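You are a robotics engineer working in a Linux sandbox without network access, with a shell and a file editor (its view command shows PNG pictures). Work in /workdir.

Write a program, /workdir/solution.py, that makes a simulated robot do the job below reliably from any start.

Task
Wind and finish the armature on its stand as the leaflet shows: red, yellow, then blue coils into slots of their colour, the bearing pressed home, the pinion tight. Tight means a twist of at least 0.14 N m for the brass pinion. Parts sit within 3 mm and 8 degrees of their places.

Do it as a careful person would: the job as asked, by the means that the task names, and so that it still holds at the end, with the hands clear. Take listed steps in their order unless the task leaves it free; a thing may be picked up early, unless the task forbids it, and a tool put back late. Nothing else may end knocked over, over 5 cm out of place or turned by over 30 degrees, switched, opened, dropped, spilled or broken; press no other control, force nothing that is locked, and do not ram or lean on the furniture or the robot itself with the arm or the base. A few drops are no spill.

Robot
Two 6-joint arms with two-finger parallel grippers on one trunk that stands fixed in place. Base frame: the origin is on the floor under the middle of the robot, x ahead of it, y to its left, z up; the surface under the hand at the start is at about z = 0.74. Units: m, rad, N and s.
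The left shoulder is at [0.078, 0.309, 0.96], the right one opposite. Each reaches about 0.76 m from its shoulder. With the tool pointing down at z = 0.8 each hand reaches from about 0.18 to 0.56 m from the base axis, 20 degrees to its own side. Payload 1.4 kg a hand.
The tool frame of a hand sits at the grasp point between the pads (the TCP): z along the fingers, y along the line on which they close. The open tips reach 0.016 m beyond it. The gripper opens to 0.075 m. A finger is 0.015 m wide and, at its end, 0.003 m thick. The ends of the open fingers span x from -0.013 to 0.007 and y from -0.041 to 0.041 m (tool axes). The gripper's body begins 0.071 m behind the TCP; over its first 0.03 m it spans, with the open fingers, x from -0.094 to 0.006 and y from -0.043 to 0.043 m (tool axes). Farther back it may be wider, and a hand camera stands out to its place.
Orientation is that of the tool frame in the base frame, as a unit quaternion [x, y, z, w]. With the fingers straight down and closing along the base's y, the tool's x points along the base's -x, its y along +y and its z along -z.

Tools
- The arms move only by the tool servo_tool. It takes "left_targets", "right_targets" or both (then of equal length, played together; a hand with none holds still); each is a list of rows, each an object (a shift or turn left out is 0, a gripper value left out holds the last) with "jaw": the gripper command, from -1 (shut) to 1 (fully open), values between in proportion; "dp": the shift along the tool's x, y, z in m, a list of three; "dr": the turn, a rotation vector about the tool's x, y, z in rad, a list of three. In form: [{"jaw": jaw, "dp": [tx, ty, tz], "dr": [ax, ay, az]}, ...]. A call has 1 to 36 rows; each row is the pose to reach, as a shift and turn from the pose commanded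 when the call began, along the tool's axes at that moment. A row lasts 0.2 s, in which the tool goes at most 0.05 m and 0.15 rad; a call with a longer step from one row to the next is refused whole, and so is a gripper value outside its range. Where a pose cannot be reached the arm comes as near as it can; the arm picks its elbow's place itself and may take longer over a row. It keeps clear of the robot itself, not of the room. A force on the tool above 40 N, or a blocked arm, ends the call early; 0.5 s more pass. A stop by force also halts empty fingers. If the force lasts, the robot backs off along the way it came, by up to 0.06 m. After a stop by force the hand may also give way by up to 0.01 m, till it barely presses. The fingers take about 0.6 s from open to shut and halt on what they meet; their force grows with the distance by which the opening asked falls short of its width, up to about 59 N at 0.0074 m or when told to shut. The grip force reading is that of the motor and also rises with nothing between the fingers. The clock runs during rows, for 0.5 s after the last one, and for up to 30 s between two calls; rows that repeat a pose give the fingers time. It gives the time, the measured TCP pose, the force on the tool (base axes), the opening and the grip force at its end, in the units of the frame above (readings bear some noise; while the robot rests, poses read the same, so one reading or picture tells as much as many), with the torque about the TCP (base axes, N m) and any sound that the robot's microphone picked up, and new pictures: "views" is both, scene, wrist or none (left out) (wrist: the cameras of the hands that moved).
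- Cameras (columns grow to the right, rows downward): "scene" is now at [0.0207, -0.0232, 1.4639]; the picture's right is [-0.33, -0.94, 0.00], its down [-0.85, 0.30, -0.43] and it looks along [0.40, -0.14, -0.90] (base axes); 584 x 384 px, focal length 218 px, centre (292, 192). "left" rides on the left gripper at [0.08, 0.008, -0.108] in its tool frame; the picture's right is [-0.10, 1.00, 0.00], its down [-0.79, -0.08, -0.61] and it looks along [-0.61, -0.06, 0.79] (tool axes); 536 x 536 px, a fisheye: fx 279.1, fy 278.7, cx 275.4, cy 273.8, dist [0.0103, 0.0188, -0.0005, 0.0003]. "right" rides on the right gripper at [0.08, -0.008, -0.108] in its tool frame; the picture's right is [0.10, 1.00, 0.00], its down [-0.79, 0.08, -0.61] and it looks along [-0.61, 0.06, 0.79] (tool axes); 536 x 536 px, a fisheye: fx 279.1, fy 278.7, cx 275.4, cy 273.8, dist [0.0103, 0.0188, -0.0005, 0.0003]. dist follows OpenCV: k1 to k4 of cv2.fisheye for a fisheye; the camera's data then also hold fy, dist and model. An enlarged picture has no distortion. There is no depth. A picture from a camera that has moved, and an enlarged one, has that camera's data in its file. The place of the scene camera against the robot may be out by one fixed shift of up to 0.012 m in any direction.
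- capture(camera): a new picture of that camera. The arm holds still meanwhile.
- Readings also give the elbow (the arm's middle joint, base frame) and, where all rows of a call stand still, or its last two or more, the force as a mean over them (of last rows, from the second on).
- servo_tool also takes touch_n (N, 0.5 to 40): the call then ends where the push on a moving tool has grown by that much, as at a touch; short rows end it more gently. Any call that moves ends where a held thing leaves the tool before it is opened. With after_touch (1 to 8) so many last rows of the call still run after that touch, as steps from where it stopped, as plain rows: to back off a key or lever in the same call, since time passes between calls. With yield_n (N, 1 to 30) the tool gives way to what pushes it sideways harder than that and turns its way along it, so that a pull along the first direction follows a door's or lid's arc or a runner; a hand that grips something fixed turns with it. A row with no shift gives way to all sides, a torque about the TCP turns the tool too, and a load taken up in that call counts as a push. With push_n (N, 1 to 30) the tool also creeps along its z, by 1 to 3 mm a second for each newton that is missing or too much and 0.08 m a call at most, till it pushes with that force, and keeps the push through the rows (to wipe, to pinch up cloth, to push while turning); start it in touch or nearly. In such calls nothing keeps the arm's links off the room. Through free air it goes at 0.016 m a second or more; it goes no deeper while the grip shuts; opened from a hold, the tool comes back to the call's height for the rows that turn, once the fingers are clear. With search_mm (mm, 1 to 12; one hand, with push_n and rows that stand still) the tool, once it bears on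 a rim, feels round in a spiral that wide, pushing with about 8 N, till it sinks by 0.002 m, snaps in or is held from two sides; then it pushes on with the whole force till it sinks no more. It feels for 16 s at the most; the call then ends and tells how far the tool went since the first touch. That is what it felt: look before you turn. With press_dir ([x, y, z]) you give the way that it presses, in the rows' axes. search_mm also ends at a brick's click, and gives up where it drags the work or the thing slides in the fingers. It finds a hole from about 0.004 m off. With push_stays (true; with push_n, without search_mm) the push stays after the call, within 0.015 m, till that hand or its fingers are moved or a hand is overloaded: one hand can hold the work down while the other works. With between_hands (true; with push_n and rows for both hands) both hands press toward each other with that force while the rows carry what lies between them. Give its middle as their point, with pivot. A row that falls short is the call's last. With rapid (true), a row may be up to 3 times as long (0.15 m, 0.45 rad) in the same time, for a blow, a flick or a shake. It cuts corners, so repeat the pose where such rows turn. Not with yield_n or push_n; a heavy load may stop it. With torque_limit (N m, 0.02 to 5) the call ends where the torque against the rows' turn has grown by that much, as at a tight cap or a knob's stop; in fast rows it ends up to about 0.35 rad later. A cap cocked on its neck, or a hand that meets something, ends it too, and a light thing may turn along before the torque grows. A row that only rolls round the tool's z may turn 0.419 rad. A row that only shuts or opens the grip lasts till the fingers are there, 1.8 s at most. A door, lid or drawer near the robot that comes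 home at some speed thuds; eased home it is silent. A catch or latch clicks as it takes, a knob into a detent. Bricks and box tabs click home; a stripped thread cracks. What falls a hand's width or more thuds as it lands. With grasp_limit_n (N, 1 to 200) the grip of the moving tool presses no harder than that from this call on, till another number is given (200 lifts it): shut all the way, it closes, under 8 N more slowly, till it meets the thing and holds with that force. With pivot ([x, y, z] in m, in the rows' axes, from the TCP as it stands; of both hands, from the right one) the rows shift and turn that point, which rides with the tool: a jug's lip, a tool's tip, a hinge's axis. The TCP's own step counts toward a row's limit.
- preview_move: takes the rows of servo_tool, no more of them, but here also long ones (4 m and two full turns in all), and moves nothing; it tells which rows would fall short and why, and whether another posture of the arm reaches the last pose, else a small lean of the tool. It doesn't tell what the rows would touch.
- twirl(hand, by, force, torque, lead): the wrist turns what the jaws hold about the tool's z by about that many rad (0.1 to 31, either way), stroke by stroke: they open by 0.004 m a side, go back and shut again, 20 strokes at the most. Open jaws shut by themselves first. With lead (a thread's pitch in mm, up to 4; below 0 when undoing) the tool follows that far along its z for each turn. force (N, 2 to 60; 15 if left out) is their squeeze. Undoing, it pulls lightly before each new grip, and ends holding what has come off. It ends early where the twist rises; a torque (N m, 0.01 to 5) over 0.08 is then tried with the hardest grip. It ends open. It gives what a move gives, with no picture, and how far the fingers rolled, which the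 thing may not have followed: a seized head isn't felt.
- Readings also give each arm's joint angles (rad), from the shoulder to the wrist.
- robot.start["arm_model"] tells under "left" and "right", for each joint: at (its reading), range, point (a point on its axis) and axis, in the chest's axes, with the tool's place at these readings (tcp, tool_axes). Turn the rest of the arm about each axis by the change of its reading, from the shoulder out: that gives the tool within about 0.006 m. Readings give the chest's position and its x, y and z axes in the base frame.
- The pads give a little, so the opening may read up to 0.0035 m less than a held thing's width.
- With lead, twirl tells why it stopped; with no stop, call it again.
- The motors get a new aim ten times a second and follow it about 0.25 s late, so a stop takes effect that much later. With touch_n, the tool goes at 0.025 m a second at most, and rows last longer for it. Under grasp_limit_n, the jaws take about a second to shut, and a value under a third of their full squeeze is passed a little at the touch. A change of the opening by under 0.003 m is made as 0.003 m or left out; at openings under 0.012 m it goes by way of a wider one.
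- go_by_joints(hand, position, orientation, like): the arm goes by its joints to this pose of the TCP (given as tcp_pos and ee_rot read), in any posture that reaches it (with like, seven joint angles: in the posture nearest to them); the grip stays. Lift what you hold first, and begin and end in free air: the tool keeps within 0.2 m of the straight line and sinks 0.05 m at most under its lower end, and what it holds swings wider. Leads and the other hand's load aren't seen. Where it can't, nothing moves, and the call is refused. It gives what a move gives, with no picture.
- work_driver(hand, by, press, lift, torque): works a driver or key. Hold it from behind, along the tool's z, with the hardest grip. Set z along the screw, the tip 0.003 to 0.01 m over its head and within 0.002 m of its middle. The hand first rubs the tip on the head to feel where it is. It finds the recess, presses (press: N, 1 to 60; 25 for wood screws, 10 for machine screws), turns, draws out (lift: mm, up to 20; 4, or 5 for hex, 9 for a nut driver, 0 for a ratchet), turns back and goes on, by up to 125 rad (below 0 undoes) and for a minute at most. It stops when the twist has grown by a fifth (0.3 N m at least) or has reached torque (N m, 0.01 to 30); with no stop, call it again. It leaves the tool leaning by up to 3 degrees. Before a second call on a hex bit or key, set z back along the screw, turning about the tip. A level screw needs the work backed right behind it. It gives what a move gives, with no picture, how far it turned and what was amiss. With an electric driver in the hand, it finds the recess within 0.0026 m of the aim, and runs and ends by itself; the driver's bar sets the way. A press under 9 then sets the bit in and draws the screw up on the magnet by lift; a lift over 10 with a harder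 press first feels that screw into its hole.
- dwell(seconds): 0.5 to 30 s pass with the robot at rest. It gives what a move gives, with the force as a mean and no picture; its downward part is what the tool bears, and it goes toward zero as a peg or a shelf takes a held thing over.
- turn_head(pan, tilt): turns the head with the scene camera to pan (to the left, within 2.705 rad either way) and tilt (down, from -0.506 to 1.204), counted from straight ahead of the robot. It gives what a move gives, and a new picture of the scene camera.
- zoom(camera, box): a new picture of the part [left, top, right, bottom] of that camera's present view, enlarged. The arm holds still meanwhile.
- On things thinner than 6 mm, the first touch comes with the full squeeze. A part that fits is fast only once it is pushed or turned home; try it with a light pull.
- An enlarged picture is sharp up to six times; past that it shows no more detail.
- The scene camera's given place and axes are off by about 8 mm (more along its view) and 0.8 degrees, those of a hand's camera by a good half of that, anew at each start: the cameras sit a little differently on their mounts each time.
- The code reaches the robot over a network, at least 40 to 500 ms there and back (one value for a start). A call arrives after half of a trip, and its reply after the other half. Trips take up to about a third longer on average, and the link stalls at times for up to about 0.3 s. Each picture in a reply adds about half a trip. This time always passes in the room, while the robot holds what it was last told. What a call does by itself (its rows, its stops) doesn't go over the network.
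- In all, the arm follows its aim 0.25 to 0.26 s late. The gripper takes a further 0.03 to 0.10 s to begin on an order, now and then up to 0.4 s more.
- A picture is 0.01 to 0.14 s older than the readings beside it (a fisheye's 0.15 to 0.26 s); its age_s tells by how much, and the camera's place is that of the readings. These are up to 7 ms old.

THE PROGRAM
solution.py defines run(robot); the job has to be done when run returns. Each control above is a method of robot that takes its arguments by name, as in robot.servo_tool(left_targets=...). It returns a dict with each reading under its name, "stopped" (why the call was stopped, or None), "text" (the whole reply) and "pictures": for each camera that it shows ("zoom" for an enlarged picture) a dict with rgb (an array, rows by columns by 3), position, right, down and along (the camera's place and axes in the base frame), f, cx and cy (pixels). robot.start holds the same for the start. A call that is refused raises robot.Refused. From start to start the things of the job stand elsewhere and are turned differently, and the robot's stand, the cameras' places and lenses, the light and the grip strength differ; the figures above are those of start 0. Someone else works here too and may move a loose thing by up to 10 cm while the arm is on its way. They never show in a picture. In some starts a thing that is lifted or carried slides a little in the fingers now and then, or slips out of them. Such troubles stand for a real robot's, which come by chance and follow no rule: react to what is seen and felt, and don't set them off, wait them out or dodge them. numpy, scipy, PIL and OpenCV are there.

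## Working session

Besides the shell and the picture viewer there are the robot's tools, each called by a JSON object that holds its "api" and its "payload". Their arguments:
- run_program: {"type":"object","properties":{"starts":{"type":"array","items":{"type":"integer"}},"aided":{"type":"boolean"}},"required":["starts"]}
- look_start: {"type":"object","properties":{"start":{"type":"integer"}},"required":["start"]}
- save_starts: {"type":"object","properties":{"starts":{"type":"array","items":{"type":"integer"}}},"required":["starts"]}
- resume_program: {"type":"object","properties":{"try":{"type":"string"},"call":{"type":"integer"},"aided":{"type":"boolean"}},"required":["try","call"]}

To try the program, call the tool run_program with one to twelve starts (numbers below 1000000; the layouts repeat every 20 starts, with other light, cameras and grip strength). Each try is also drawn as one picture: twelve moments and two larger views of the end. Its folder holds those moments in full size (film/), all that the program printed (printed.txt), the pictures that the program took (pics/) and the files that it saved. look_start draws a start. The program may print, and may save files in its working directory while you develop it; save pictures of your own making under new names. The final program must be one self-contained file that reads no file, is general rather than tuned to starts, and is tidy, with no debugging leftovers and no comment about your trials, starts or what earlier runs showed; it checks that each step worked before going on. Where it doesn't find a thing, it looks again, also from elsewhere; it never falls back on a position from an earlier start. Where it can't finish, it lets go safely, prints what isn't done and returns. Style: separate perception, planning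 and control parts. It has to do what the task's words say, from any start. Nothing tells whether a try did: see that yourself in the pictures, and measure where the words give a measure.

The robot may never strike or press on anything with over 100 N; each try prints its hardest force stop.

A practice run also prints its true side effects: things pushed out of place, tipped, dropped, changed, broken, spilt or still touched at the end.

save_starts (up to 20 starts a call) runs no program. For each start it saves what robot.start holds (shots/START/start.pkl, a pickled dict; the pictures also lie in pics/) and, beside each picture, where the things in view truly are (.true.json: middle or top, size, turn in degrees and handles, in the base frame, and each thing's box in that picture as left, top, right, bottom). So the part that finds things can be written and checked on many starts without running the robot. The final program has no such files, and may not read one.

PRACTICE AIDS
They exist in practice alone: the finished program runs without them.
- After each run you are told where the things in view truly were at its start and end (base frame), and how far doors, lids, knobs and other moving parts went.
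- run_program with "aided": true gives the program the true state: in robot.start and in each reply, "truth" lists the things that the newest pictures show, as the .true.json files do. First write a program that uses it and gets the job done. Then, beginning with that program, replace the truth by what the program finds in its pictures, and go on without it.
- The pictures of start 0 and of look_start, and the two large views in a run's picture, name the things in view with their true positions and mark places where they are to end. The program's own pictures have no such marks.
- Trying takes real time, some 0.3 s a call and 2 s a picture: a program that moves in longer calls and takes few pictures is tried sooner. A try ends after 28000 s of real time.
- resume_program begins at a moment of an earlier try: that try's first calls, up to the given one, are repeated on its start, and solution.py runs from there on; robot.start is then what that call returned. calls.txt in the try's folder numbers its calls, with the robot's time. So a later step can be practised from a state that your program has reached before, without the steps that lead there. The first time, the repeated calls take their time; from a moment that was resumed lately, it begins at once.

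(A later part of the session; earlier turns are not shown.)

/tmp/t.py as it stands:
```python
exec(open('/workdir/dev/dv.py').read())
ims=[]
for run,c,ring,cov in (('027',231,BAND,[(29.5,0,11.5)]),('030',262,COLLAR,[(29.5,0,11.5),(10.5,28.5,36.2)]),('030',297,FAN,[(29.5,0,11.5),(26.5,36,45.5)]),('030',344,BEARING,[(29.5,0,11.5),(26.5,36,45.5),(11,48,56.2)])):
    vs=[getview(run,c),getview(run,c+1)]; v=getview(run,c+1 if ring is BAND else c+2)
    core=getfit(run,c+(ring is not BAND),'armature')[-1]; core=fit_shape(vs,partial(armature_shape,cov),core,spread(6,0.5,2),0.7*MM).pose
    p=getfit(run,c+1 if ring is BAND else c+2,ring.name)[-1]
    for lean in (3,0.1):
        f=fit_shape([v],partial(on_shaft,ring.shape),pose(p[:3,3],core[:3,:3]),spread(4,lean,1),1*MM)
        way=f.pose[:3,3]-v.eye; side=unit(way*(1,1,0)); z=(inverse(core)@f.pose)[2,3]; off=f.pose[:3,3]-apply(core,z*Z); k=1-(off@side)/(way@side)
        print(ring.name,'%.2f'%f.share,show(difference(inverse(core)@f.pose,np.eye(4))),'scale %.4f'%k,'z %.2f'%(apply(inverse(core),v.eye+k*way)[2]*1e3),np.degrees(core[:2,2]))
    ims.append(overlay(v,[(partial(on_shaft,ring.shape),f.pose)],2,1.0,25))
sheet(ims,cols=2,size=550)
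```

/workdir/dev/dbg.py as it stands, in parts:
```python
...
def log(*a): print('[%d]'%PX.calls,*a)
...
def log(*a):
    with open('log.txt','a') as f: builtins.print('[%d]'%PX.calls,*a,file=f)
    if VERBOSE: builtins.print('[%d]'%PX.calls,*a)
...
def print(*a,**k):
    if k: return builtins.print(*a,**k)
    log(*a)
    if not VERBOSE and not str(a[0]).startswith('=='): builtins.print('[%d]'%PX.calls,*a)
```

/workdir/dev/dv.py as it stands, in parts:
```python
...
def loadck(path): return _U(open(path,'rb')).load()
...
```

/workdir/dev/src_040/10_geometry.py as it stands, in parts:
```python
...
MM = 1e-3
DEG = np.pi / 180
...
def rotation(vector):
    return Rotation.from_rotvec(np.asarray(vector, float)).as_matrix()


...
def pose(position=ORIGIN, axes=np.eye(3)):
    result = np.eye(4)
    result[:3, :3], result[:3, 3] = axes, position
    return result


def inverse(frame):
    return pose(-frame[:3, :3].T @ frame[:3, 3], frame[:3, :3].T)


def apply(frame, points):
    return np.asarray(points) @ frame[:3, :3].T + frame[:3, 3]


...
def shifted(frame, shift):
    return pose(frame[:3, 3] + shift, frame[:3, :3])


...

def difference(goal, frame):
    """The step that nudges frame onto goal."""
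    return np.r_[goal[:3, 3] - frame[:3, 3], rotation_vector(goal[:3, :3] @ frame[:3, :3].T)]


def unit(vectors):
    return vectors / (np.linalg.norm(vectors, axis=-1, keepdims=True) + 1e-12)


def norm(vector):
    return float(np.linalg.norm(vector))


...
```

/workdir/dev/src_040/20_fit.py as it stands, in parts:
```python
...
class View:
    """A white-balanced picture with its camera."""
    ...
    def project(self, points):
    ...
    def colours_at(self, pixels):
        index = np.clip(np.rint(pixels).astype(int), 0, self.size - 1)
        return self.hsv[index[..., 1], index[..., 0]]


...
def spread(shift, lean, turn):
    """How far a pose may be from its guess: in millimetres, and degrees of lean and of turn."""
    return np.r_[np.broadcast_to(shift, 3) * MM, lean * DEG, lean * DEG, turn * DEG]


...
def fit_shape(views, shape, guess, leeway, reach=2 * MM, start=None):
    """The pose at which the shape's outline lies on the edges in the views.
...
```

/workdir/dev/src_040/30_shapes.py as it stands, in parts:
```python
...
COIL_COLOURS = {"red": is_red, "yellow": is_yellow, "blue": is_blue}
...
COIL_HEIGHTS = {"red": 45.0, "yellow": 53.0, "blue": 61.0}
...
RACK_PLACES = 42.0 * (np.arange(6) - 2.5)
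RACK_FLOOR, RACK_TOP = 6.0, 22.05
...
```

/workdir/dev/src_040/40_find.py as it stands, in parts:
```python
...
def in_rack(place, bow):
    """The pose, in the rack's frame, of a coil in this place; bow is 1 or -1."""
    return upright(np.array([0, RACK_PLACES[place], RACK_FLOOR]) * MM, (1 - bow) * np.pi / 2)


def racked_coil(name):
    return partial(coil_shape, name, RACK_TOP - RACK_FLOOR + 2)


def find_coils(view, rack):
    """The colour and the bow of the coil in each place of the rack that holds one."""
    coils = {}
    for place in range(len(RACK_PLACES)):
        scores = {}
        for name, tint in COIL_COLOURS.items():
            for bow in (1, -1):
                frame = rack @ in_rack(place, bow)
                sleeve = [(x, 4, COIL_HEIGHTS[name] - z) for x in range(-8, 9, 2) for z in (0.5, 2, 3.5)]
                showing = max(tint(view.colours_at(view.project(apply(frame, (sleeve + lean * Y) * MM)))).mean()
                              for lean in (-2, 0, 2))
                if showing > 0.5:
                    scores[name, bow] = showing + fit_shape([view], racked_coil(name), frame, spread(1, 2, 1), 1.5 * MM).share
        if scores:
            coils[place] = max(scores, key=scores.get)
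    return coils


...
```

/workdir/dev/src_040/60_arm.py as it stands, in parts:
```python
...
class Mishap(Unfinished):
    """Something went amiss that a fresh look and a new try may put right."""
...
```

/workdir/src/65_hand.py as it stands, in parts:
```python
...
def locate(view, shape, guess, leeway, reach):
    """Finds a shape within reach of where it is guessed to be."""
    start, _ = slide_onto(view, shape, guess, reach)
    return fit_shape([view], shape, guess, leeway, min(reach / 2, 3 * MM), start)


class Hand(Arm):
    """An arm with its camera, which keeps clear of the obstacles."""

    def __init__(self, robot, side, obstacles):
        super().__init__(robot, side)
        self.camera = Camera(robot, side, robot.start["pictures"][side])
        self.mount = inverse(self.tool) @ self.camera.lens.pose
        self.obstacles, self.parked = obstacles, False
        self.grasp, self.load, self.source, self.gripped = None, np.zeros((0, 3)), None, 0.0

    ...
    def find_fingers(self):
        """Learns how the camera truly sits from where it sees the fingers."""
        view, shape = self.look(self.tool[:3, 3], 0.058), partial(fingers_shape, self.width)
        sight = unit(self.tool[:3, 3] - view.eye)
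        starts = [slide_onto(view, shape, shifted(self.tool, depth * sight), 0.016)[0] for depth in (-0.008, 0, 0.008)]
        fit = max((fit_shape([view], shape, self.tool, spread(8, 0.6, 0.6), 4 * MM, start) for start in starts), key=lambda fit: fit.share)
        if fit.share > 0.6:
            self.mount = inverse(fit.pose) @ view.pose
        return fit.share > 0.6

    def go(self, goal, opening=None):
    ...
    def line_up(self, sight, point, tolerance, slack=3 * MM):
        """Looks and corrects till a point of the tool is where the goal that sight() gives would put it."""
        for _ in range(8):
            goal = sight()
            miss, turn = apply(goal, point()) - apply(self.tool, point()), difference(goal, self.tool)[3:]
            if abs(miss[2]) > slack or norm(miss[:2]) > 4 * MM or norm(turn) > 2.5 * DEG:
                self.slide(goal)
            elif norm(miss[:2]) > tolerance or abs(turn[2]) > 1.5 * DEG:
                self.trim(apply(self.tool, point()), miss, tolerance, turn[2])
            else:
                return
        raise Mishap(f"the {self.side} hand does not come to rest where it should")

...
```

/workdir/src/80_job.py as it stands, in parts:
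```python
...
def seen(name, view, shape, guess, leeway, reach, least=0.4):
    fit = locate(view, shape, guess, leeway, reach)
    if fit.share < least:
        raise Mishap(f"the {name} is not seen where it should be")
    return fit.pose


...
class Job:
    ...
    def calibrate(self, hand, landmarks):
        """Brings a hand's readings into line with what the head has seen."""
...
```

```bash
cd /workdir && cat src/80_job.py
```

```text
# ======================================================================================
# The job: what the hands' cameras see of the work
# ======================================================================================

def seen(name, view, shape, guess, leeway, reach, least=0.4):
    fit = locate(view, shape, guess, leeway, reach)
    if fit.share < least:
        raise Mishap(f"the {name} is not seen where it should be")
    return fit.pose


def levelled(frame, height):
    """The frame set upright about the point at this height on its axis."""
    return upright(apply(frame, height * Z) - height * Z, heading_of(frame))


def cover(ring, height):
    """The cylinder, in millimetres, that a ring at this height hides."""
    return ring.radius / MM, height / MM, (height + ring.height) / MM


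def see_held(hand, name, view, shape, headings=(0,)):
    """Learns how a thing lies in the fingers, in which it may have slid, or tipped about the pads."""
    pads, best = pose(apply(hand.tool, 0.7 * TIP)), None
    for tip in np.array([0, 8, -8, 16, -16, 24, -24]) * DEG:
        guess = nudged(pads, np.r_[ORIGIN, tip * hand.tool[:3, 1]]) @ inverse(pads) @ hand.held
        starts = [slide_onto(view, shape, guess @ upright(ORIGIN, turn), 0.008 if tip else 0.004) for turn in headings]
        fit = locate(view, shape, max(starts, key=lambda match: match[1])[0], spread(3, 4, 3), 0.002)
        best = fit if best is None or fit.share > best.share else best
        if best.share > 0.55:
            break
    log("  in hand %.2f" % best.share, show(difference(best.pose, hand.held)))  #dev
    if best.share < 0.25:
        raise Mishap(f"the {name} is not seen in the fingers")
    hand.grasp = inverse(best.pose) @ hand.tool


# ======================================================================================
# The job: its steps
# ======================================================================================

class Job:
    def __init__(self, robot):
        self.bench = Bench(robot)
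        self.hands = self.left, self.right = [Hand(robot, side, self.bench.obstacles) for side in ("left", "right")]
        self.loose, self.mouths = [CORE, *RINGS], {name: coil_mouths(name) for name in COIL_COLOURS}
        self.taken, self.fitted = set(), []

    def steps(self):
        return ([("looking over the bench", self.prepare), ("the core in its stand", self.mount_core)]
                + [(f"the {name} coils", partial(self.wind, name)) for name in COIL_COLOURS]
                + [(f"the {ring.name}", partial(self.fit_ring, ring)) for ring in RINGS])

    def persist(self, step):
        """Does a step; after a mishap it lets go, looks over the bench and takes the step up anew."""
        for _ in range(6):
            try:
                return step()
            except Mishap as mishap:
                print("trying again:", mishap)
                self.stand_clear()
                self.look_again()
        raise Unfinished("it went amiss too often")

    def stand_clear(self):
        for hand in self.hands:
            hand.withdraw()

    def use(self, hand):
        for other in self.hands:
            if other is not hand:
                other.park()
        return hand

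    def look_again(self):
        bench = self.bench
        for thing in self.loose:
            bench.forget(thing.name)
        bench.survey(self.loose)
        if any(self.mouths.values()) and not bench.survey([RACK]):
            bench.survey_coils()

    def find(self, thing):
        """Where a thing stands; what the head does not see is sought with the hands' cameras."""
        bench = self.bench
        if thing.name not in bench.places:
            self.stand_clear()
            bench.survey([thing])
        for x, y in SEARCH_TILES:
            hand = self.left if y > 0 else self.right
            if thing.name in bench.places:
                return bench.places[thing.name]
            with suppress(Unfinished):
                self.use(hand).go(vantage(hand.kinematics, np.array([x, y, BENCH])))
                bench.survey([thing], hand.look, [(x, y)], 0.13)
        raise Unfinished(f"the {thing.name} is nowhere to be seen")

    def prepare(self):
        bench = self.bench
        for hand in self.hands:
            hand.park()
        bench.turn_head()
        bench.note_leaflet()
        bench.survey((STAND, RACK, CORE))
        for thing in (STAND, RACK, CORE):
            self.find(thing)
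        bench.survey_coils()
        bench.survey(RINGS)
        bench.forget("unseen")
        for hand, landmarks in ((self.left, (STAND, RACK)), (self.right, (STAND, CORE))):
            self.calibrate(self.use(hand), landmarks)

    def calibrate(self, hand, landmarks):
        """Brings a hand's readings into line with what the head has seen."""
        for thing, reach in zip(landmarks, (0.04, 0.015)):
            known = self.find(thing)
            bearing = hand.kinematics.bearing(known[:3, 3])
            tip = np.r_[known[:2, 3], 0.90 if thing is CORE else 0.84] - 0.05 * radial(bearing)
            hand.go(nearest_pose(hand.kinematics, hand_at(tip, bearing, 20 * DEG)))
            if thing is landmarks[0] and not hand.find_fingers():
                log("FINGERS NOT FOUND")  #dev
                pass
            view = hand.look(known[:3, 3], thing.radius + reach + (0.075 if thing is RACK else 0.012))
            rough = locate(view, thing.shape, known, spread(25, 6, 6), reach).pose
            rough = fit_shape([view], thing.shape, known, spread(25, 6, 6), 8 * MM, rough).pose
            found = seen(thing.name, view, thing.shape, rough, spread(25, 6, 6), 0.004, 0.3)
            log("  calibrate", hand.side, thing.name, show(difference(found, known)))  #dev
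            hand.calibrate(found, known)

    def mount_core(self):
        bench, core, stand = self.bench, self.find(CORE), self.find(STAND)
        hand, grasp, way_round = plan_core(self.hands, core, shifted(stand, SEAT * Z))
        log("--- core", hand.side, round(facing(core @ grasp) / DEG), round(facing(stand @ way_round @ grasp) / DEG))  #dev
        self.use(hand).go(shifted(core @ grasp, 0.045 * Z), hand.OPEN)
        for height in (0.02, 0):
            core = seen("core", hand.look(core[:3, 3] - 0.01 * Z, 0.042), core_shape, core, spread(8, 1.5, 2), 0.008)
            hand.slide(shifted(core @ grasp, height * Z))
        hand.grip("core", 60 * MM, 40)
        bench.forget("core")
        hand.lift(grasp, CORE_POINTS, 0.06, CORE_WEIGHT)
        hand.go(shifted(stand @ way_round @ grasp, (SEAT + 0.055) * Z))
        for height in (0.045, -0.004):
            stand = seen("stand", hand.look(stand[:3, 3] + 0.03 * Z, 0.1), stand_shape, stand, spread(8, 1.5, 2), 0.012)
            see_held(hand, "core", hand.look(hand.tool[:3, 3], 0.042), core_shape)
            hand.slide(shifted(levelled(stand, 0.03) @ way_round @ hand.grasp, (SEAT + height) * Z), learn=0)
        hand.release(hand.OPEN)
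        seat = shifted(stand, SEAT * Z) @ way_round
        core = seen("core", hand.look(hand.tool[:3, 3], 0.042), core_shape, seat, spread(5, 2, 2), 0.008)
        off = difference(core, seat)
        log("  core seated", show(off))  #dev
        if off[2] > 1.5 * MM or norm(off[3:5]) > 2 * DEG or abs(off[5]) > 6 * DEG:
            raise Mishap("the core does not sit in its stand")
        bench.note(CORE, shifted(bench.places["stand"], SEAT * Z))
        self.loose.remove(CORE)
        hand.rise(0.03)

    def wind(self, name):
        mouths = self.mouths[name]
        if sum(coil[0] == name for coil in self.bench.coils.values()) < len(mouths):
            hand = self.hover(0.045)
            mouths[:] = [mouth for mouth in mouths if not self.coil_is_home(hand, name, self.bench.places["core"], mouth)]
        while mouths:
            carry, k = plan_winding(self.hands, self.bench, name, mouths)
            log("---", name, carry.place, carry.into, k, carry.hand.side, round(180 - lean_of(carry.grasp) / DEG), "%.1f" % carry.score)  #dev
            hand = self.use(carry.hand)
            self.take_coil(hand, carry.place, carry.grasp)
            if carry.into:
                self.rack_coil(hand, name, *carry.into)
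            else:
                self.insert_coil(hand, name, mouths[k])
                del mouths[k]
            hand.rise(0.03)

    def hover(self, height):
        """Brings a hand to where it sees the armature, its fingertips at this height over the slots."""
        core = self.bench.places["core"][:3, 3]
        hand = min(self.hands, key=lambda hand: norm(hand.kinematics.points[0] - core))
        bearing = hand.kinematics.bearing(core)
        self.use(hand).go(nearest_pose(hand.kinematics, hand_at(core + height * Z, bearing, 15 * DEG)), hand.OPEN)
        return hand

    def take_coil(self, hand, place, grasp):
        name, bow = self.bench.coils[place]
        coil, middle = self.bench.places["rack"] @ in_rack(place, bow), COIL_HEIGHTS[name] * MM - 0.015
        hand.go(shifted(coil @ grasp, 0.035 * Z), COIL_OPENING)
        for height, reach in ((0.012, 0.012), (0, 0.004)):
            coil = seen("coil", hand.look(apply(coil, middle * Z), 0.045), racked_coil(name), coil, spread(8, 3, 3), reach)
            hand.slide(shifted(coil @ grasp, height * Z))
        rep(hand, coil @ grasp, "  at coil")  #dev
        hand.line_up(lambda: coil @ grasp, lambda: TIP, 2.5 * MM)
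        hand.grip("coil", COIL_WIDTH, 20)
        self.bench.forget(place)
        hand.lift(grasp, coil_points(name), 0.03)

    def enter_coil(self, hand, name, shape, target, mouth, depth):
        """Lowers the held coil's legs into the holes at this pose of a target; returns the target's pose."""
        def sight(hidden=0.0):
            nonlocal target
            view = hand.look(((target @ mouth)[:3, 3] + apply(hand.held, COIL_HEIGHTS[name] * MM * Z)) / 2, 0.052)
            target = seen("coil's place", view, shape, target, spread(8, 1.5, 2), 0.008)
            see_held(hand, "coil", view, partial(coil_shape, name, hidden / MM))
            log("  coil in mouth", show(difference(inverse(target @ mouth) @ hand.held, np.eye(4))))  #dev
            return shifted(target @ mouth @ hand.grasp, 6 * MM * Z)

        hand.go(target @ mouth @ COIL_HOVER @ hand.grasp)
        hand.slide(shifted(sight(), 0.018 * Z))
        for _ in range(4):
            hand.line_up(sight, lambda: inverse(hand.grasp)[:3, 3], 1.0 * MM)
            hand.slide(shifted(target @ mouth @ hand.grasp, -depth * Z), learn=0)
            sight(depth)
            if (inverse(target @ mouth) @ hand.held)[2, 3] < -0.4 * depth:
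                hand.release(COIL_OPENING)
                return target
            hand.rise(0.012)
        raise Mishap(f"the {name} coil does not go into its holes")

    def insert_coil(self, hand, name, mouth):
        core = self.enter_coil(hand, name, wound_core(name), self.bench.places["core"], mouth, COIL_ENTRY)
        self.bench.obstacles.post("coils", core[:3, 3], (25, (SEAT - COIL_DEPTH) / MM + COIL_HEIGHTS[name]))
        if not self.coil_is_home(hand, name, core, mouth):
            raise Mishap(f"the {name} coil is not down in its slots")

    def coil_is_home(self, hand, name, core, mouth):
        view = hand.look(core[:3, 3] + 0.005 * Z, 0.042)
        core = seen("core", view, wound_core(name), core, spread(6, 1, 1), 0.008)
        coil = locate(view, partial(coil_shape, name, COIL_DEPTH / MM), core @ mouth @ pose(-COIL_DEPTH * Z), spread((1, 1, 8), 2, 2), 0.006)
        off = difference(inverse(core @ mouth) @ coil.pose, pose(-COIL_DEPTH * Z))
        log("  coil seated %.2f" % coil.share, show(off))  #dev
        return coil.share > 0.3 and off[2] < 3.5 * MM and norm(off[:2]) < 4 * MM

    def rack_coil(self, hand, name, place, bow):
        empty = set(range(len(RACK_PLACES))) - set(self.bench.coils)
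        self.enter_coil(hand, name, partial(rack_shape, empty), self.bench.places["rack"], rack_mouth(place, bow), 12 * MM)
        self.bench.note_coil(place, name, bow)

    def fit_ring(self, ring):
        core, height = self.bench.places["core"], None
        if ring in self.taken:
            hand = self.hover(0.085)
            core, height = self.seek_on_shaft(hand, core, ring)
        if height is None:
            hand, tilt, on_bench, at_shaft = plan_ring(self.hands, ring, self.find(ring), core)
            log("---", ring.name, hand.side, round(tilt / DEG), round(on_bench / DEG), round(at_shaft / DEG))  #dev
            self.take_ring(self.use(hand), ring, tilt, on_bench)
            hand.go(over(core, 0.082, hand.grasp, at_shaft))
            core, height = self.lower_ring(hand, ring, core, np.inf)
        self.bench.forget(ring.name)
        for _ in range(4):
            if height > RING_RESTS[ring]:
                self.grip_on_shaft(hand, core, ring, height)
                core, height = self.lower_ring(hand, ring, core, height + 2.5 * MM)
        if height > RING_RESTS[ring]:
            raise Mishap(f"the {ring.name} has not gone down the shaft")
        if ring is BEARING:
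            self.press_home(hand, core, ring, height)
        if ring is PINION:
            hand = self.screw_tight(hand, core, ring, height)
        if ring is not BAND:
            self.straighten(hand, core, ring)
        self.loose.remove(ring)
        self.fitted.append(cover(ring, RING_SEATS[ring]))
        hand.rise(0.04)

    def take_ring(self, hand, ring, tilt, heading):
        frame, opening = self.bench.places[ring.name], ring_opening(ring)
        tool = lambda height: hand_at(frame[:3, 3] + (RING_GRIPS[ring] + height) * Z, heading, tilt)
        hand.go(tool(0.035), opening)
        for height, reach in ((0.012, 0.016), (0, 0.005)):
            view = hand.look(frame[:3, 3] + ring.height / 2 * Z, ring.radius * 1.1 + reach)
            frame = seen(ring.name, view, ring.shape, ring.best_heading(view, frame, reach)[0], spread(6, 1, 5), 0.002)
            log("  ring at", mm(frame[:3, 3]), "%.1f" % (lean_of(frame) / DEG))  #dev
            hand.settle(tool(height), 1.2 * MM + height)
        rep(hand, tool(0), "  at ring")  #dev
        middle = apply(inverse(hand.tool), frame[:3, 3]) * (1, 0, 1)
        grasp = inverse(upright(apply(hand.tool, middle), heading_of(frame))) @ hand.tool
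        hand.grip(ring.name, 2 * ring.radius, ring_squeeze(ring))
        self.bench.forget(ring.name)
        self.taken.add(ring)
        hand.lift(grasp, ring_points(ring), 0.03)
        see_held(hand, ring.name, hand.look(hand.held[:3, 3], max(0.024, 1.2 * ring.radius)), ring.shape, ring.headings)

    def see_armature(self, hand, core, ring, height=None):
        """The armature's pose and a close picture of the ring at this height on it, or else in the fingers."""
        near = hand.held[:3, 3] if height is None else apply(core, (height + ring.height / 2) * Z)
        wide, close = hand.look(apply(core, 0.025 * Z), 0.055), hand.look(near, max(0.024, 1.25 * ring.radius))
        if height is None:
            see_held(hand, ring.name, close, ring.shape, ring.headings)
            height = (inverse(core) @ hand.held)[2, 3]
        shape = partial(armature_shape, self.fitted + [cover(ring, height)])
        rough = seen("armature", wide, shape, core, spread(6, 0.5, 2), 0.008, 0.3)
        return fit_shape([wide, close], shape, core, spread(6, 0.5, 2), 0.7 * MM, rough).pose, close

    def match_on_shaft(self, hand, core, ring, height):
        """How well a ring is seen on the shaft round about this height, the armature's pose and the ring's height."""
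        core, close = self.see_armature(hand, core, ring, height)
        shape, guess = partial(on_shaft, ring.shape), core @ pose(height * Z)
        starts = [slide_onto(close, shape, guess @ upright(rise * Z, turn), 0.002)
                  for rise in np.arange(-6, 11, 2) * MM for turn in ring.headings]
        fit = locate(close, shape, max(starts, key=lambda match: match[1])[0], spread(3, 0.5, 5), 0.002)
        log("  on shaft %.2f" % fit.share, mm((inverse(core) @ fit.pose)[:3, 3]), "core", show(difference(core, self.bench.places["core"])))  #dev
        return fit.share, core, (inverse(core) @ fit.pose)[2, 3]

    def see_on_shaft(self, hand, core, ring, height):
        share, core, height = self.match_on_shaft(hand, core, ring, height)
        if share < 0.3:
            raise Mishap(f"the {ring.name} is not seen on the shaft")
        return core, height

    def seek_on_shaft(self, hand, core, ring):
        """The armature's pose and a ring's height on it, wherever it may have come to rest; None if it is not on."""
        best = 0.3, core, None
        for height in (RING_RESTS[ring] - 2 * MM, *(entry - 4 * MM for entry, _ in RING_GATES[ring][::-1])):
            if best[0] < 0.45:
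                best = max(best, self.match_on_shaft(hand, core, ring, height), key=lambda match: match[0])
        if best[2] is not None:
            top = (SEAT + best[2] + ring.height) / MM
            self.bench.obstacles.post(f"fitted {ring.name}", self.bench.places["core"][:3, 3], (ring.radius / MM, top))
        return best[1:]

    def grip_on_shaft(self, hand, core, ring, height):
        frame = core @ pose(height * Z)
        hand.settle(pose(apply(frame, RING_GRIPS[ring] * Z) - hand.tool[:3, :3] @ TIP, hand.tool[:3, :3]), 1.2 * MM)
        hand.grip(ring.name, 2 * ring.radius, 15)
        hand.grasp, hand.load = inverse(frame) @ hand.tool, ring_points(ring)

    def lower_ring(self, hand, ring, core, below):
        """Brings the held ring down, lining it up above each place below this height where the shaft widens.

        Lets go, and returns the armature's pose and the ring's height on it.
        """
        core, passed = self.see_armature(hand, core, ring)[0], True
        for entry, tolerance in RING_GATES[ring]:
            if passed and entry < below:
                hand.slide(over(core, entry + 4.5 * MM, hand.grasp, facing(hand.tool)))
                core, passed = self.pass_gate(hand, ring, core, entry, tolerance, 8 if entry == TOP else 3)
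                if entry == TOP and not passed:
                    raise Mishap(f"the {ring.name} does not go over the shaft")
                hand.source = None
        if passed:
            hand.slide(over(core, RING_DROPS[ring], hand.grasp, facing(hand.tool)), learn=0)
        hand.release(ring_opening(ring))
        core, height = self.seek_on_shaft(hand, core, ring)
        if height is None:
            raise Mishap(f"the {ring.name} is not seen on the shaft")
        return core, height

    def pass_gate(self, hand, ring, core, entry, tolerance, tries):
        """Eases the held ring down past this height; where it catches, it tries a little to each side."""
        for attempt in range(tries):
            if attempt:
                hand.dip(hand.held[:3, 3], -5 * MM)
            offset = 0.35 * MM * np.sqrt(max(attempt - 1, 0)) * radial(facing(hand.tool) + 2.4 * (attempt - 2))
            core, gap = self.aim_ring(hand, ring, core, entry, offset, tolerance)
            for _ in range(2):
                if gap > -1.5 * MM:
                    hand.dip(hand.held[:3, 3], gap + 3.5 * MM)
                    core, _ = self.see_armature(hand, core, ring)
                    gap = (inverse(core) @ hand.held)[2, 3] - entry
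                    log("  dipped", mm((inverse(core) @ hand.held)[:3, 3]), "gap %.1f" % (gap / MM), "lean", np.degrees(core[:2, 2]))  #dev
            if gap < -1.5 * MM:
                return core, True
        return core, False

    def aim_ring(self, hand, ring, core, entry, offset, tolerance):
        """Holds the ring where a dip of the arm lands it on the axis; returns the armature's pose and the gap."""
        for _ in range(8):
            core, _ = self.see_armature(hand, core, ring)
            bottom, on_core = hand.held[:3, 3], inverse(core) @ hand.held
            gap = on_core[2, 3] - entry
            landing = hand.kinematics.forward(hand.dipped(bottom, gap)) @ inverse(hand.grasp)
            miss = apply(core, entry * Z) + offset - landing[:3, 3]
            log("  on core", mm(on_core[:3, 3]), "tip %.1f" % (lean_of(on_core) / DEG), "gap %.1f miss" % (gap / MM), mm(miss), "lean", np.degrees(core[:2, 2]))  #dev
            if gap < -1.5 * MM:
                return core, gap
            if lean_of(on_core) > 3 * DEG or norm(miss[:2]) > 4 * MM or not 1 * MM < gap < 8 * MM:
                hand.slide(over(core, entry + 4.5 * MM, hand.grasp, facing(hand.tool)))
            elif norm(miss[:2]) > tolerance:
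                hand.trim(bottom, miss, tolerance)
            else:
                return core, gap
        raise Mishap(f"the {ring.name} does not come to rest over the shaft")

    def straighten(self, hand, core, ring):
        """Sets the armature upright, by a ring on its shaft, if it has come to lean in its socket."""
        for _ in range(4):
            core, height = self.see_on_shaft(hand, core, ring, RING_SEATS[ring])
            if lean_of(core) < 1.5 * DEG:
                return
            self.grip_on_shaft(hand, core, ring, height)
            tip = apply(hand.tool, TIP)
            hand.trim(tip, (SOCKET_FLOOR - tip[2]) * core[:3, 2], 0.6 * MM)
            hand.release(ring_opening(ring))
        raise Mishap("the armature leans in its stand")

    def press_home(self, hand, core, ring, height):
        """Presses a ring down with the fingertips' corners, one at each side of the shaft."""
        for force in (24, 28, 32, 35):
            axes, top = hand_axes(facing(hand.tool), 10 * DEG), apply(core, (height + ring.height) * Z)
            goal = pose(top + 3.5 * MM * Z - axes @ CORNER, axes)
            hand.set_jaw(ring_opening(ring), 3)
            hand.settle(goal, 1.5 * MM)
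            hand.line_up(lambda: goal, lambda: CORNER, 0.8 * MM)
            hand.set_jaw(12.5 * MM, 3)
            corner = apply(hand.tool, CORNER)
            hand.dip(corner, corner[2] - top[2] + 3 * MM)
            snapped = hand.push(force)
            log("  pushed", force, mm(apply(hand.tool, CORNER) - top), hand.force)  #dev
            hand.dip(corner, -6 * MM)
            hand.set_jaw(ring_opening(ring), 3)
            core, height = self.see_on_shaft(hand, core, ring, height)
            if height < RING_SEATS[ring] + (1.2 if snapped else 0.6 if force > 30 else 0) * MM:
                return
        raise Mishap(f"the {ring.name} does not go home")

    def screw_tight(self, hand, core, ring, height):
        """Runs a ring down its thread under a light grip, then turns it under a hard one till it is tight."""
        tip = lambda: apply(core, (height + 7 * MM) * Z)
        turner, first, last = plan_strokes(self.hands, tip())
        if turner is not hand:
            hand.rise(0.04)
            hand = self.use(turner)
            hand.go(hand_at(tip() + 0.025 * Z, (first + last) / 2, SCREW_TILT), SCREW_OPENING)
            core, height = self.see_on_shaft(hand, core, ring, height)
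        hand.settle(hand_at(tip(), facing(hand.tool), SCREW_TILT), 1.5 * MM)
        before = np.inf
        for _ in range(int(12 * np.pi / (first - last))):
            hand.swing(apply(hand.tool, TIP), first - facing(hand.tool))
            core, height = self.see_on_shaft(hand, core, ring, height)
            goal = hand_at(tip(), first, SCREW_TILT)
            log("  tip off", mm(apply(hand.tool, TIP) - tip()))  #dev
            hand.line_up(lambda: goal, lambda: TIP, 1.5 * MM, 2.5 * MM)
            if height < RING_SEATS[ring] + (1.2 if height > before - 0.1 * MM else 0.3) * MM:
                hand.grip(ring.name, 2 * ring.radius, 55)
                tight = hand.twist(apply(hand.tool, TIP), last - first, TIGHT)
            else:
                hand.grip(ring.name, 2 * ring.radius, 10)
                hand.swing(apply(hand.tool, TIP), last - first)
                tight = False
            hand.release(SCREW_OPENING)
            if tight:
                return hand
            before = height
        raise Mishap(f"the {ring.name} does not come tight")


def run(robot):
    job = Job(robot)
    steps = job.steps()
    try:
        while steps:
            job.persist(steps[0][1])
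            steps.pop(0)
    except (Unfinished, robot.Refused) as reason:
        print(f"stopped, since {reason}; not done: {', '.join(name for name, _ in steps)}")
    with suppress(Unfinished, robot.Refused):
        job.stand_clear()
```

```bash
cd /workdir && cat dev/dbg.py dev/full.py dev/rest.py dev/dv.py dev/sumlog.py dev/t.py; ls runs | tail -20; ls runs/044_start16
```

```text
# ---- development harness (not part of the final program)
import pickle,io,os,time,traceback
np.set_printoptions(precision=2,suppress=True,linewidth=200)
class Proxy:
    def __init__(s,robot,calls=0): s.robot=robot; s.calls=calls; s.start=robot.start; s.Refused=robot.Refused; s.truth={}
    def __getattr__(s,name):
        f=getattr(s.robot,name)
        def call(**k):
            s.calls+=1; r=f(**k)
            for t in (r.get('truth') or []): s.truth.setdefault(t['name'],[]); 
            if r.get('truth'): s.last_truth=r['truth']
            if 'zoom' in (r.get('pictures') or {}): s.rgb=r['pictures']['zoom']['rgb']
            with open('replies.txt','a') as fh: fh.write('[%d] %s %s\n%s\n'%(s.calls,name,{a:(len(b) if a.endswith('targets') else b) for a,b in k.items()},r['text']))
            if r.get('stopped'): print('   [%d] STOPPED %s'%(s.calls,r['stopped']))
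            if r.get('heard'): print('   [%d] heard %s'%(s.calls,r['heard']))
            return r
        return call
PX=None
class _P(pickle.Pickler):
    def persistent_id(s,o):
        if isinstance(o,Proxy): return 'PX'
        if isinstance(o,Thing) or (callable(o) and getattr(o,'__name__',None) in globals() and globals()[o.__name__] is o and getattr(o,'__module__',None)==__name__):
            return next((k for k,v in globals().items() if v is o),None)
class _U(pickle.Unpickler):
    def persistent_load(s,k): return globals()[k]
def checkpoint(name,job):
    with open('ck_%s.pkl'%name,'wb') as f: _P(f).dump((PX.calls,job))
    print('== checkpoint',name,'call',PX.calls)
def restore(robot,path):
    global PX
    PX=Proxy(robot); PX.calls,job=_U(open(path,'rb')).load(); return job
def begin(robot):
    global PX
    PX=Proxy(robot); return PX
def mm(v): return np.round(np.asarray(v)*1e3,1)
def show(d): return '%s %s'%(mm(d[:3]),np.round(np.degrees(d[3:]),1))
def log(*a): print('[%d]'%PX.calls,*a)
def _overlay(view,shape,frame):
    im=np.clip(view.rgb*(150/max(60,np.median(view.rgb))),0,255).astype(np.uint8)
    p=Probes(view,shape,frame); p.scan(5); m=p.misses(frame) if len(p.points) else []
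    for uv,x in zip(p.pixels,m):
        cv2.circle(im,tuple(np.rint(uv*8).astype(int)),9,(0,255,0) if abs(x)<1.2 else (255,160,0) if abs(x)<6 else (255,0,255),-1,cv2.LINE_AA,3)
    return im
_locate=locate
def locate(view,shape,guess,leeway,reach):
    fit=_locate(view,shape,guess,leeway,reach); name=getattr(shape,'func',shape).__name__[:-6]
    os.makedirs('fits',exist_ok=True)
    cv2.imwrite('fits/%03d_%s.jpg'%(PX.calls,name),_overlay(view,shape,fit.pose)[...,::-1],[1,92])
    with open('fits/%03d_%s.pkl'%(PX.calls,name),'wb') as f: _P(f).dump((view.pose,PX.calls,shape,guess,leeway,reach,fit.pose))
    with open('fits/log.txt','a') as f: f.write('[%d] %s share %.2f off %s doubt %s\n'%(PX.calls,name,fit.share,show(difference(fit.pose,guess)),show(fit.doubt)))
    return fit
class J: pass
def rep(a,goal,tag):
    log(tag,show(difference(goal,a.tool)),'dq',mm(a.aim-a.joints),'F',a.force,'w %.1f'%(a.width*1e3))
_follow=Arm.follow
def _f(s,path,opening=None,learn=0.0):
    q0=s.joints.copy(); leads={k:v.copy() for k,v in s.leads.items()}; path=list(path)
    try: _follow(s,path,opening,learn)
    finally:
        with open('moves.pkl','ab') as f: pickle.dump((PX.calls,s.side,q0,np.array(path),s.joints.copy(),leads,s.weight,learn,s.aim.copy()),f)
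Arm.follow=_f
def keep(name,v): pickle.dump((v.rgb.astype(np.float16),v.pose,v.focal,v.centre),open('%s.pkl'%name,'wb'))
_look=Camera.look
def _l(s,point,radius):
    v=_look(s,point,radius); os.makedirs('views',exist_ok=True)
    pickle.dump((s.white,v.pose,v.focal,v.centre,cv2.imencode('.png',PX.rgb)[1]),open('views/%03d.pkl'%PX.calls,'wb')); return v
Camera.look=_l
import sys,builtins
def log(*a):
    with open('log.txt','a') as f: builtins.print('[%d]'%PX.calls,*a,file=f)
    if VERBOSE: builtins.print('[%d]'%PX.calls,*a)
VERBOSE=False
def print(*a,**k):
    if k: return builtins.print(*a,**k)
    log(*a)
    if not VERBOSE and not str(a[0]).startswith('=='): builtins.print('[%d]'%PX.calls,*a)
_run=run
_persist=Job.persist
def _p(s,step):
    r=_persist(s,step); n=getattr(step,'args',None); n=(n[0] if isinstance(n[0],str) else n[0].name) if n else step.__name__
    checkpoint(n,s); return r
Job.persist=_p
def run(robot):
    try: _run(begin(robot))
    except Exception: print(traceback.format_exc()[-1200:])
def carry_on(robot,path,skip):
    job=restore(robot,path)
    for h in job.hands: h.set_jaw(None)
    steps=job.steps()[skip:]
    try:
        while steps:
            job.persist(steps[0][1]); steps.pop(0)
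    except (Unfinished,robot.Refused) as reason: print('stopped',reason); print(traceback.format_exc()[-900:])
    job.stand_clear()
_persist=Job.persist
def _p(s,step):
    r=_persist(s,step); n=getattr(step,'args',None); n=(n[0] if isinstance(n[0],str) else n[0].name) if n else step.__name__
    checkpoint(n,s); return r
Job.persist=_p
# dev helpers: loads src modules into one namespace
import glob,pickle,json,os,sys
for _f in sorted(glob.glob('/workdir/src/*.py')): exec(compile(open(_f).read(),_f,'exec'))
np.set_printoptions(precision=3,suppress=True,linewidth=200)
def loadpic(path):
    if path.endswith('.pkl'): return pickle.load(open(path,'rb'))
    d=json.load(open(path[:-4]+'.json')); d={k:(np.array(v) if isinstance(v,list) else v) for k,v in d.items()}
    d['rgb']=cv2.imread(path)[...,::-1].copy(); return d
def overlay(view,items,scale=2,gain=1.3,crop=None):
    im=np.clip(view.rgb*gain,0,255).astype(np.uint8)
    im=cv2.resize(im,None,fx=scale,fy=scale,interpolation=cv2.INTER_CUBIC)
    allp=[]
    for shape,frame in items:
        p=Probes(view,shape,frame); p.scan(5); m=p.misses(frame) if len(p.points) else []
        for uv,mm in zip(p.pixels,m):
            c=(0,255,0) if abs(mm)<1.2 else (255,160,0) if abs(mm)<6 else (255,0,255)
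            cv2.circle(im,tuple(np.rint(((uv+0.5)*scale-0.5)*8).astype(int)),int(8*1.2),c,-1,cv2.LINE_AA,3)
        allp.append(p.pixels)
    if crop and sum(map(len,allp)):
        a=np.vstack(allp)*scale; lo=np.maximum(a.min(0)-crop,0).astype(int); hi=(a.max(0)+crop).astype(int)
        im=im[lo[1]:hi[1],lo[0]:hi[0]]
    return im
def sheet(ims,out='/workdir/view/a.png',cols=3,size=None,labels=None):
    if size: ims=[cv2.resize(i,None,fx=size/max(i.shape[:2]),fy=size/max(i.shape[:2]),interpolation=cv2.INTER_AREA) for i in ims]
    h=max(i.shape[0] for i in ims); w=max(i.shape[1] for i in ims); rows=(len(ims)+cols-1)//cols
    M=np.zeros((h*rows,w*cols,3),np.uint8)
    for k,i in enumerate(ims):
        M[k//cols*h:k//cols*h+i.shape[0],k%cols*w:k%cols*w+i.shape[1]]=i
        if labels: cv2.putText(M,str(labels[k]),(k%cols*w+3,k//cols*h+14),0,0.45,(255,255,0),1,cv2.LINE_AA)
    cv2.imwrite(out,M[...,::-1])
def loadview(path):
    rgb,p,f,c=pickle.load(open(path,'rb')); v=View.__new__(View); v.rgb=rgb.astype(np.float32); v.pose=p; v.focal=f; v.centre=c; v.dist=None; v.size=np.array(v.rgb.shape[1::-1]); return v
class _U(pickle.Unpickler):
    def persistent_load(s,k): return globals().get(k)
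    def find_class(s,m,n):
        return globals()[n] if n in globals() and not m.startswith(('numpy','functools')) else super().find_class(m,n)
def loadck(path): return _U(open(path,'rb')).load()
def rundir(run): return glob.glob('/workdir/runs/%s*'%run)[0]
def getview(run,call):
    w,p,f,c,png=pickle.load(open(rundir(run)+'/views/%03d.pkl'%call,'rb'))
    v=View(dict(rgb=cv2.imdecode(png,1),position=p[:3,3],right=p[:3,0],down=p[:3,1],along=p[:3,2],f=f[0],fy=f[1],cx=c[0]+0.5,cy=c[1]+0.5),w); return v
def getfit(run,call,name): return loadck(rundir(run)+'/fits/%03d_%s.pkl'%(call,name))[2:]
def show(d): return '%s %s'%(np.round(d[:3]*1e3,2),np.round(np.degrees(d[3:]),2))
# usage: sumlog.py RUN : one summary per start
import sys,glob,re
for d in sorted(glob.glob('/workdir/runs/%s_start*'%sys.argv[1]),key=lambda d:int(d.split('start')[1])):
    try: L=open(d+'/log.txt').read().splitlines()
    except Exception as e: print(d,e); continue
    ck=[l.split()[3] for l in L if '== checkpoint' in l]
    tw=[l.split()[2] for l in L if 'twist' in l]
    sh=[float(m[1]) for l in L if (m:=re.search(r'in hand ([\d.]+)',l))]
    cs=[m[1] for l in L if (m:=re.search(r'coil seated ([\d.]+)',l))]
    on=[m[1] for l in L if (m:=re.search(r'on shaft ([\d.]+)',l))]
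    print(d.split('/')[-1],'last',ck[-1:] ,'twist',tw[-1:],len(tw),'minhand',min(sh or [0]),'coil',min(cs or ['-']),'shaft',min(on or ['-']),'dips',sum('dipped' in l for l in L),'aims',sum('on core' in l for l in L),'pushes',sum('pushed' in l for l in L))
    for l in L:
        m=re.search(r'in hand [\d.]+ \[(.*?)\] \[(.*?)\]',l)
        if m and (max(abs(float(x)) for x in m[1].split())>2.0 or max(abs(float(x)) for x in m[2].split()[:2])>4) or re.search('FINGERS|STOPPED|trying|stopped|Trace|heard (?!snap)',l): print('     ',l[:170])
exec(open('/workdir/dev/dv.py').read())
import time
def scores(view,rack,place):
    out={}
    for name,tint in COIL_COLOURS.items():
        sleeve=np.array([(x,0,COIL_HEIGHTS[name]-z) for x in range(-8,9,2) for z in (0.5,2,3.5)])
        showing=max(tint(view.colours_at(view.project(apply(rack@in_rack(place,1),(sleeve+lean*Y)*MM)))).mean() for lean in range(-12,13,2))
        if showing>0.4:
            for bow in (1,-1):
                fits=[]
                for lean in (-6,0,6):
                    g=rack@in_rack(place,bow)@pose((0,0,0.012),rotation(lean*DEG*X))@pose((0,0,-0.012))
                    fits.append(locate(view,racked_coil(name),g,spread(1.5,3,2),3*MM).share)
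                out[name,bow]=round(showing,2),round(max(fits),2)
    return out
for d in sorted(glob.glob('/workdir/runs/044*')+glob.glob('/workdir/runs/040*')):
    calls,job=loadck(d+'/ck_prepare.pkl'); rack=job.bench.places['rack']
    n=[int(l[1:l.index(']')]) for l in open(d+'/log.txt') if 'found rack' in l][0]
    run=d.split('/')[-1]
    v=getview(run+'/',n+1) if 0 else None
    w,p,f,c,png=pickle.load(open(d+'/views/%03d.pkl'%(n+1),'rb'))
    v=View(dict(rgb=cv2.imdecode(png,1),position=p[:3,3],right=p[:3,0],down=p[:3,1],along=p[:3,2],f=f[0],fy=f[1],cx=c[0]+0.5,cy=c[1]+0.5),w)
    t=time.time(); row=[]
    for place in range(6):
        s=scores(v,rack,place); names={k[0] for k in s}
        row.append(' '.join('%s%.1f:%.2f/%.2f'%(nm[0],s[nm,1][0],s[nm,1][1],s[nm,-1][1]) for nm in names) or '---')
    print(run[-7:],' | '.join(row),'%.0f'%(time.time()-t))
040_start5
040_start6
040_start7
040_start8
040_start9
041_start12
042_start12
043_start12
044_start15
044_start16
044_start17
044_start20
044_start21
044_start22
044_start23
044_start24
044_start25
044_start26
044_start27
044_start28
calls.txt
ck_mount_core.pkl
ck_prepare.pkl
film
film.png
fits
log.txt
moves.pkl
pics
printed.txt
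replies.txt
solution.py
views
```

```bash
cd /workdir && cp -r src dev/src_044 && grep -l "FINGERS" runs/*/log.txt; python3 - <<'E'
import re,glob
import numpy as np
for d in sorted(glob.glob('/workdir/runs/044*')):
    L=open(d+'/log.txt').read().splitlines()
    out=[]
    for a,b in zip(L,L[1:]):
        if 'checkpoint' in b and 'on shaft' in a:
            m=re.search(r'core \[(.*?)\] \[(.*?)\]',a); v=[float(x) for x in m[2].split()]
            out.append('%.1f'%np.hypot(v[0],v[1]))
    F=open(d+'/fits/log.txt').read().splitlines()
    sh={}
    for l in F:
        p=l.split(); sh.setdefault(p[1],[]).append(float(p[3]))
    print(d[-7:],out,{k:'%.2f/%.2f'%(min(v),np.median(v)) for k,v in sh.items() if k in('stand','core','rack','armature')})
E
grep -h -B3 -A3 "measured one" runs/*/replies.txt | cut -c1-400 | head -30
```

```text
start15 ['0.6', '0.6', '0.6', '0.4', '0.1'] {'stand': '0.74/0.76', 'rack': '0.75/0.83', 'core': '0.48/0.85', 'armature': '0.84/0.93'}
start16 [] {'stand': '0.72/0.84', 'rack': '0.75/0.75', 'core': '0.00/0.95'}
start17 ['0.6', '0.4', '0.4', '0.4', '0.1'] {'stand': '0.76/0.80', 'rack': '0.64/0.77', 'core': '0.44/0.83', 'armature': '0.85/0.94'}
start20 ['0.5', '0.5', '0.4', '0.4', '0.2'] {'stand': '0.74/0.80', 'rack': '0.62/0.81', 'core': '0.43/0.86', 'armature': '0.75/0.94'}
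start21 ['0.6', '0.5', '0.5', '0.4', '0.1'] {'stand': '0.74/0.76', 'rack': '0.66/0.71', 'core': '0.52/0.86', 'armature': '0.71/0.93'}
start22 [] {'stand': '0.71/0.80', 'rack': '0.74/0.74', 'core': '0.94/0.99'}
start23 ['0.3', '0.4', '0.2', '0.1', '0.3'] {'stand': '0.71/0.81', 'rack': '0.63/0.78', 'core': '0.50/0.86', 'armature': '0.85/0.94'}
start24 ['0.3', '0.3', '0.3', '0.1', '0.2'] {'stand': '0.76/0.77', 'rack': '0.76/0.83', 'core': '0.46/0.87', 'armature': '0.83/0.94'}
start25 ['0.4', '0.5', '0.3', '0.2', '0.4'] {'stand': '0.77/0.82', 'rack': '0.71/0.82', 'core': '0.49/0.86', 'armature': '0.80/0.91'}
start26 ['0.4', '0.3', '0.2', '0.3', '0.1'] {'stand': '0.75/0.81', 'rack': '0.65/0.73', 'core': '0.49/0.86', 'armature': '0.84/0.94'}
start27 ['0.6', '0.4', '0.4', '0.4', '0.1'] {'stand': '0.75/0.81', 'rack': '0.62/0.75', 'core': '0.49/0.85', 'armature': '0.82/0.94'}
start28 ['0.5', '0.4', '0.5', '0.4', '0.3'] {'stand': '0.75/0.81', 'rack': '0.68/0.78', 'core': '0.50/0.86', 'armature': '0.86/0.91'}
chest position: [0.0, 0.0, 0.9599]
chest axes: [[1.0, 0.0, 0.0], [0.0, 1.0, 0.0], [0.0, 0.0, 1.0]]
head pan, tilt: [-0.199, 0.799]
stopped in row 5 (right hand): the held thing left the tool; the commanded pose is now the measured one
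--
chest position: [0.0, 0.0, 0.9599]
chest axes: [[1.0, 0.0, 0.0], [0.0, 1.0, 0.0], [0.0, 0.0, 1.0]]
head pan, tilt: [-0.199, 0.799]
stopped in row 2 (right hand): the held thing left the tool; the commanded pose is now the measured one
[574] zoom {'camera': 'right', 'box': [227, 180, 326, 280]}
5.12 times; it has an f, cx and cy of its own
[575] zoom {'camera': 'right', 'box': [185, 92, 373, 280]}
--
chest axes: [[1.0, 0.0, 0.0], [0.0, 1.0, 0.0], [0.0, 0.0, 1.0]]
head pan, tilt: [-0.202, 0.799]
heard: thud
stopped in row 21 (right hand): the held thing left the tool; the commanded pose is now the measured one
[107] servo_tool {'right_targets': 1}
clock: 246.2
left_tcp_pos: [0.2109, 0.505, 1.0051]
--
chest position: [-0.0, -0.0001, 0.96]
chest axes: [[1.0, 0.0, 0.0], [0.0, 1.0, 0.0], [0.0, 0.0, 1.0]]
head pan, tilt: [-0.199, 0.799]
stopped in row 9 (right hand): the held thing left the tool; the commanded pose is now the measured one
[366] servo_tool {'right_targets': 1}
clock: 661.2
left_tcp_pos: [0.2294, 0.5063, 1.0046]
--
chest position: [-0.0001, -0.0, 0.9598]
```

```bash
cd /workdir && python3 - <<'E'
import re
def sub(path,old,new,count=1):
    s=open(path).read(); assert s.count(old)>=1,(path,old); open(path,'w').write(s.replace(old,new,count))
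sub('src/80_job.py','''def seen(name, view, shape, guess, leeway, reach, least=0.4):
    fit = locate(view, shape, guess, leeway, reach)
    if fit.share < least:
''','''def seen(name, view, shape, guess, leeway, reach, least=0.4):
    """The pose of a thing near its guess; after a poor match it is sought farther aside, nearer and deeper."""
    fit, sight = locate(view, shape, guess, leeway, reach), unit(guess[:3, 3] - view.eye)
    for depth in (0, -0.01, 0.01):
        if fit.share < least + 0.15:
            other = locate(view, shape, shifted(guess, depth * sight), leeway, reach + 0.014)
            fit = other if other.share > fit.share + 0.1 else fit
    if fit.share < least:
''')
sub('src/40_find.py','''        scores = {}
        for name, tint in COIL_COLOURS.items():
            for bow in (1, -1):
                frame = rack @ in_rack(place, bow)
                sleeve = [(x, 4, COIL_HEIGHTS[name] - z) for x in range(-8, 9, 2) for z in (0.5, 2, 3.5)]
                showing = max(tint(view.colours_at(view.project(apply(frame, (sleeve + lean * Y) * MM)))).mean()
                              for lean in (-2, 0, 2))
                if showing > 0.5:
                    scores[name, bow] = showing + fit_shape([view], racked_coil(name), frame, spread(1, 2, 1), 1.5 * MM).share
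        if scores:
            coils[place] = max(scores, key=scores.get)
''','''        scores = {}
        for name, tint in COIL_COLOURS.items():
            sleeve = np.array([(x, RACK_PLACES[place], RACK_FLOOR + COIL_HEIGHTS[name] - z) for x in range(-8, 9, 2) for z in (0.5, 2, 3.5)])
            if any(tint(view.colours_at(view.project(apply(rack, (sleeve + y * Y) * MM)))).mean() > 0.4 for y in range(-12, 13, 2)):
                for bow in (1, -1):
                    leans = [turned(rack @ in_rack(place, bow), 12 * MM * Z, lean * DEG * X) for lean in (-6, 0, 6)]
                    scores[name, bow] = max(locate(view, racked_coil(name), guess, spread(1.5, 3, 2), 3 * MM).share for guess in leans)
        if scores and max(scores.values()) > 0.45:
            coils[place] = max(scores, key=scores.get)
''')
sub('src/10_geometry.py','''def difference(goal, frame):''','''def turned(frame, point, turn):
    """The frame turned about a point, both given in its own axes."""
    return frame @ pose(point, rotation(turn)) @ pose(-point)


def difference(goal, frame):''')
s=open('src/65_hand.py').read()
loc=s[s.index('def locate('):s.index('class Hand')]
open('src/65_hand.py','w').write(s.replace(loc,''))
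open('src/20_fit.py','a').write(loc)
sub('src/65_hand.py','''        for _ in range(8):
            goal = sight()
''','''        for attempt in range(8):
            goal = sight()
''')
sub('src/65_hand.py','''            elif norm(miss[:2]) > tolerance or abs(turn[2]) > 1.5 * DEG:
''','''            elif max(norm(miss[:2]) / tolerance, abs(turn[2]) / (1.5 * DEG)) > max(1, attempt / 4):
''')
sub('src/65_hand.py','''        if fit.share > 0.6:
            self.mount = inverse(fit.pose) @ view.pose
        return fit.share > 0.6
''','''        if fit.share > 0.6:
            self.mount, self.fingers_seen = inverse(fit.pose) @ view.pose, True
''')
sub('src/65_hand.py','''        self.obstacles, self.parked = obstacles, False
''','''        self.obstacles, self.parked, self.fingers_seen = obstacles, False, False
''')
sub('src/80_job.py','''            if thing is landmarks[0] and not hand.find_fingers():
                log("FINGERS NOT FOUND")  #dev
                pass
''','''            if not hand.fingers_seen:
                hand.find_fingers()
''')
sub('src/80_job.py','''            hand.calibrate(found, known)
''','''            hand.calibrate(found, known)
        if not hand.fingers_seen:
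            raise Mishap(f"the {hand.side} camera does not see its fingers")
''')
sub('src/80_job.py','''    except (Unfinished, robot.Refused) as reason:
        print(f"stopped, since {reason}; not done: {', '.join(name for name, _ in steps)}")
''','''    except Exception as reason:
        log(traceback.format_exc()[-1500:])  #dev
        print(f"stopped, since {reason}; not done: {', '.join(name for name, _ in steps)}")
''')
E
tail -12 src/20_fit.py; ./build.sh dev/full.py && cat > dev/t.py <<'E'
exec(open('/workdir/dev/dv.py').read())
import time
for d in sorted(glob.glob('/workdir/runs/044*')):
    calls,job=loadck(d+'/ck_prepare.pkl'); rack=job.bench.places['rack']
    n=[int(l[1:l.index(']')]) for l in open(d+'/log.txt') if 'found rack' in l][0]
    w,p,f,c,png=pickle.load(open(d+'/views/%03d.pkl'%(n+1),'rb'))
    v=View(dict(rgb=cv2.imdecode(png,1),position=p[:3,3],right=p[:3,0],down=p[:3,1],along=p[:3,2],f=f[0],fy=f[1],cx=c[0]+0.5,cy=c[1]+0.5),w)
    t=time.time(); c=find_coils(v,rack); print(d[-7:],c==job.bench.coils,len(c),'%.1f'%(time.time()-t))
E
python3 dev/t.py
```

```text
                pull += slope.T @ (weights * misses)
            frame = nudged(frame, np.linalg.solve(normal, pull))
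    shares = [np.mean(np.abs(probe.misses(frame)) < 1.2) if len(probe.points) > 10 else 0.0 for probe in probes]
    return Fit(frame, shares, np.sqrt(np.diag(np.linalg.inv(normal))))


def locate(view, shape, guess, leeway, reach):
    """Finds a shape within reach of where it is guessed to be."""
    start, _ = slide_onto(view, shape, guess, reach)
    return fit_shape([view], shape, guess, leeway, min(reach / 2, 3 * MM), start)


start15 True 6 0.7
start16 True 6 0.7
start17 True 6 0.7
start20 True 6 0.7
start21 True 6 0.7
start22 False 6 0.7
start23 True 6 0.6
start24 True 6 0.8
start25 True 6 0.7
start26 True 6 0.7
start27 True 6 0.7
start28 True 6 0.7
```

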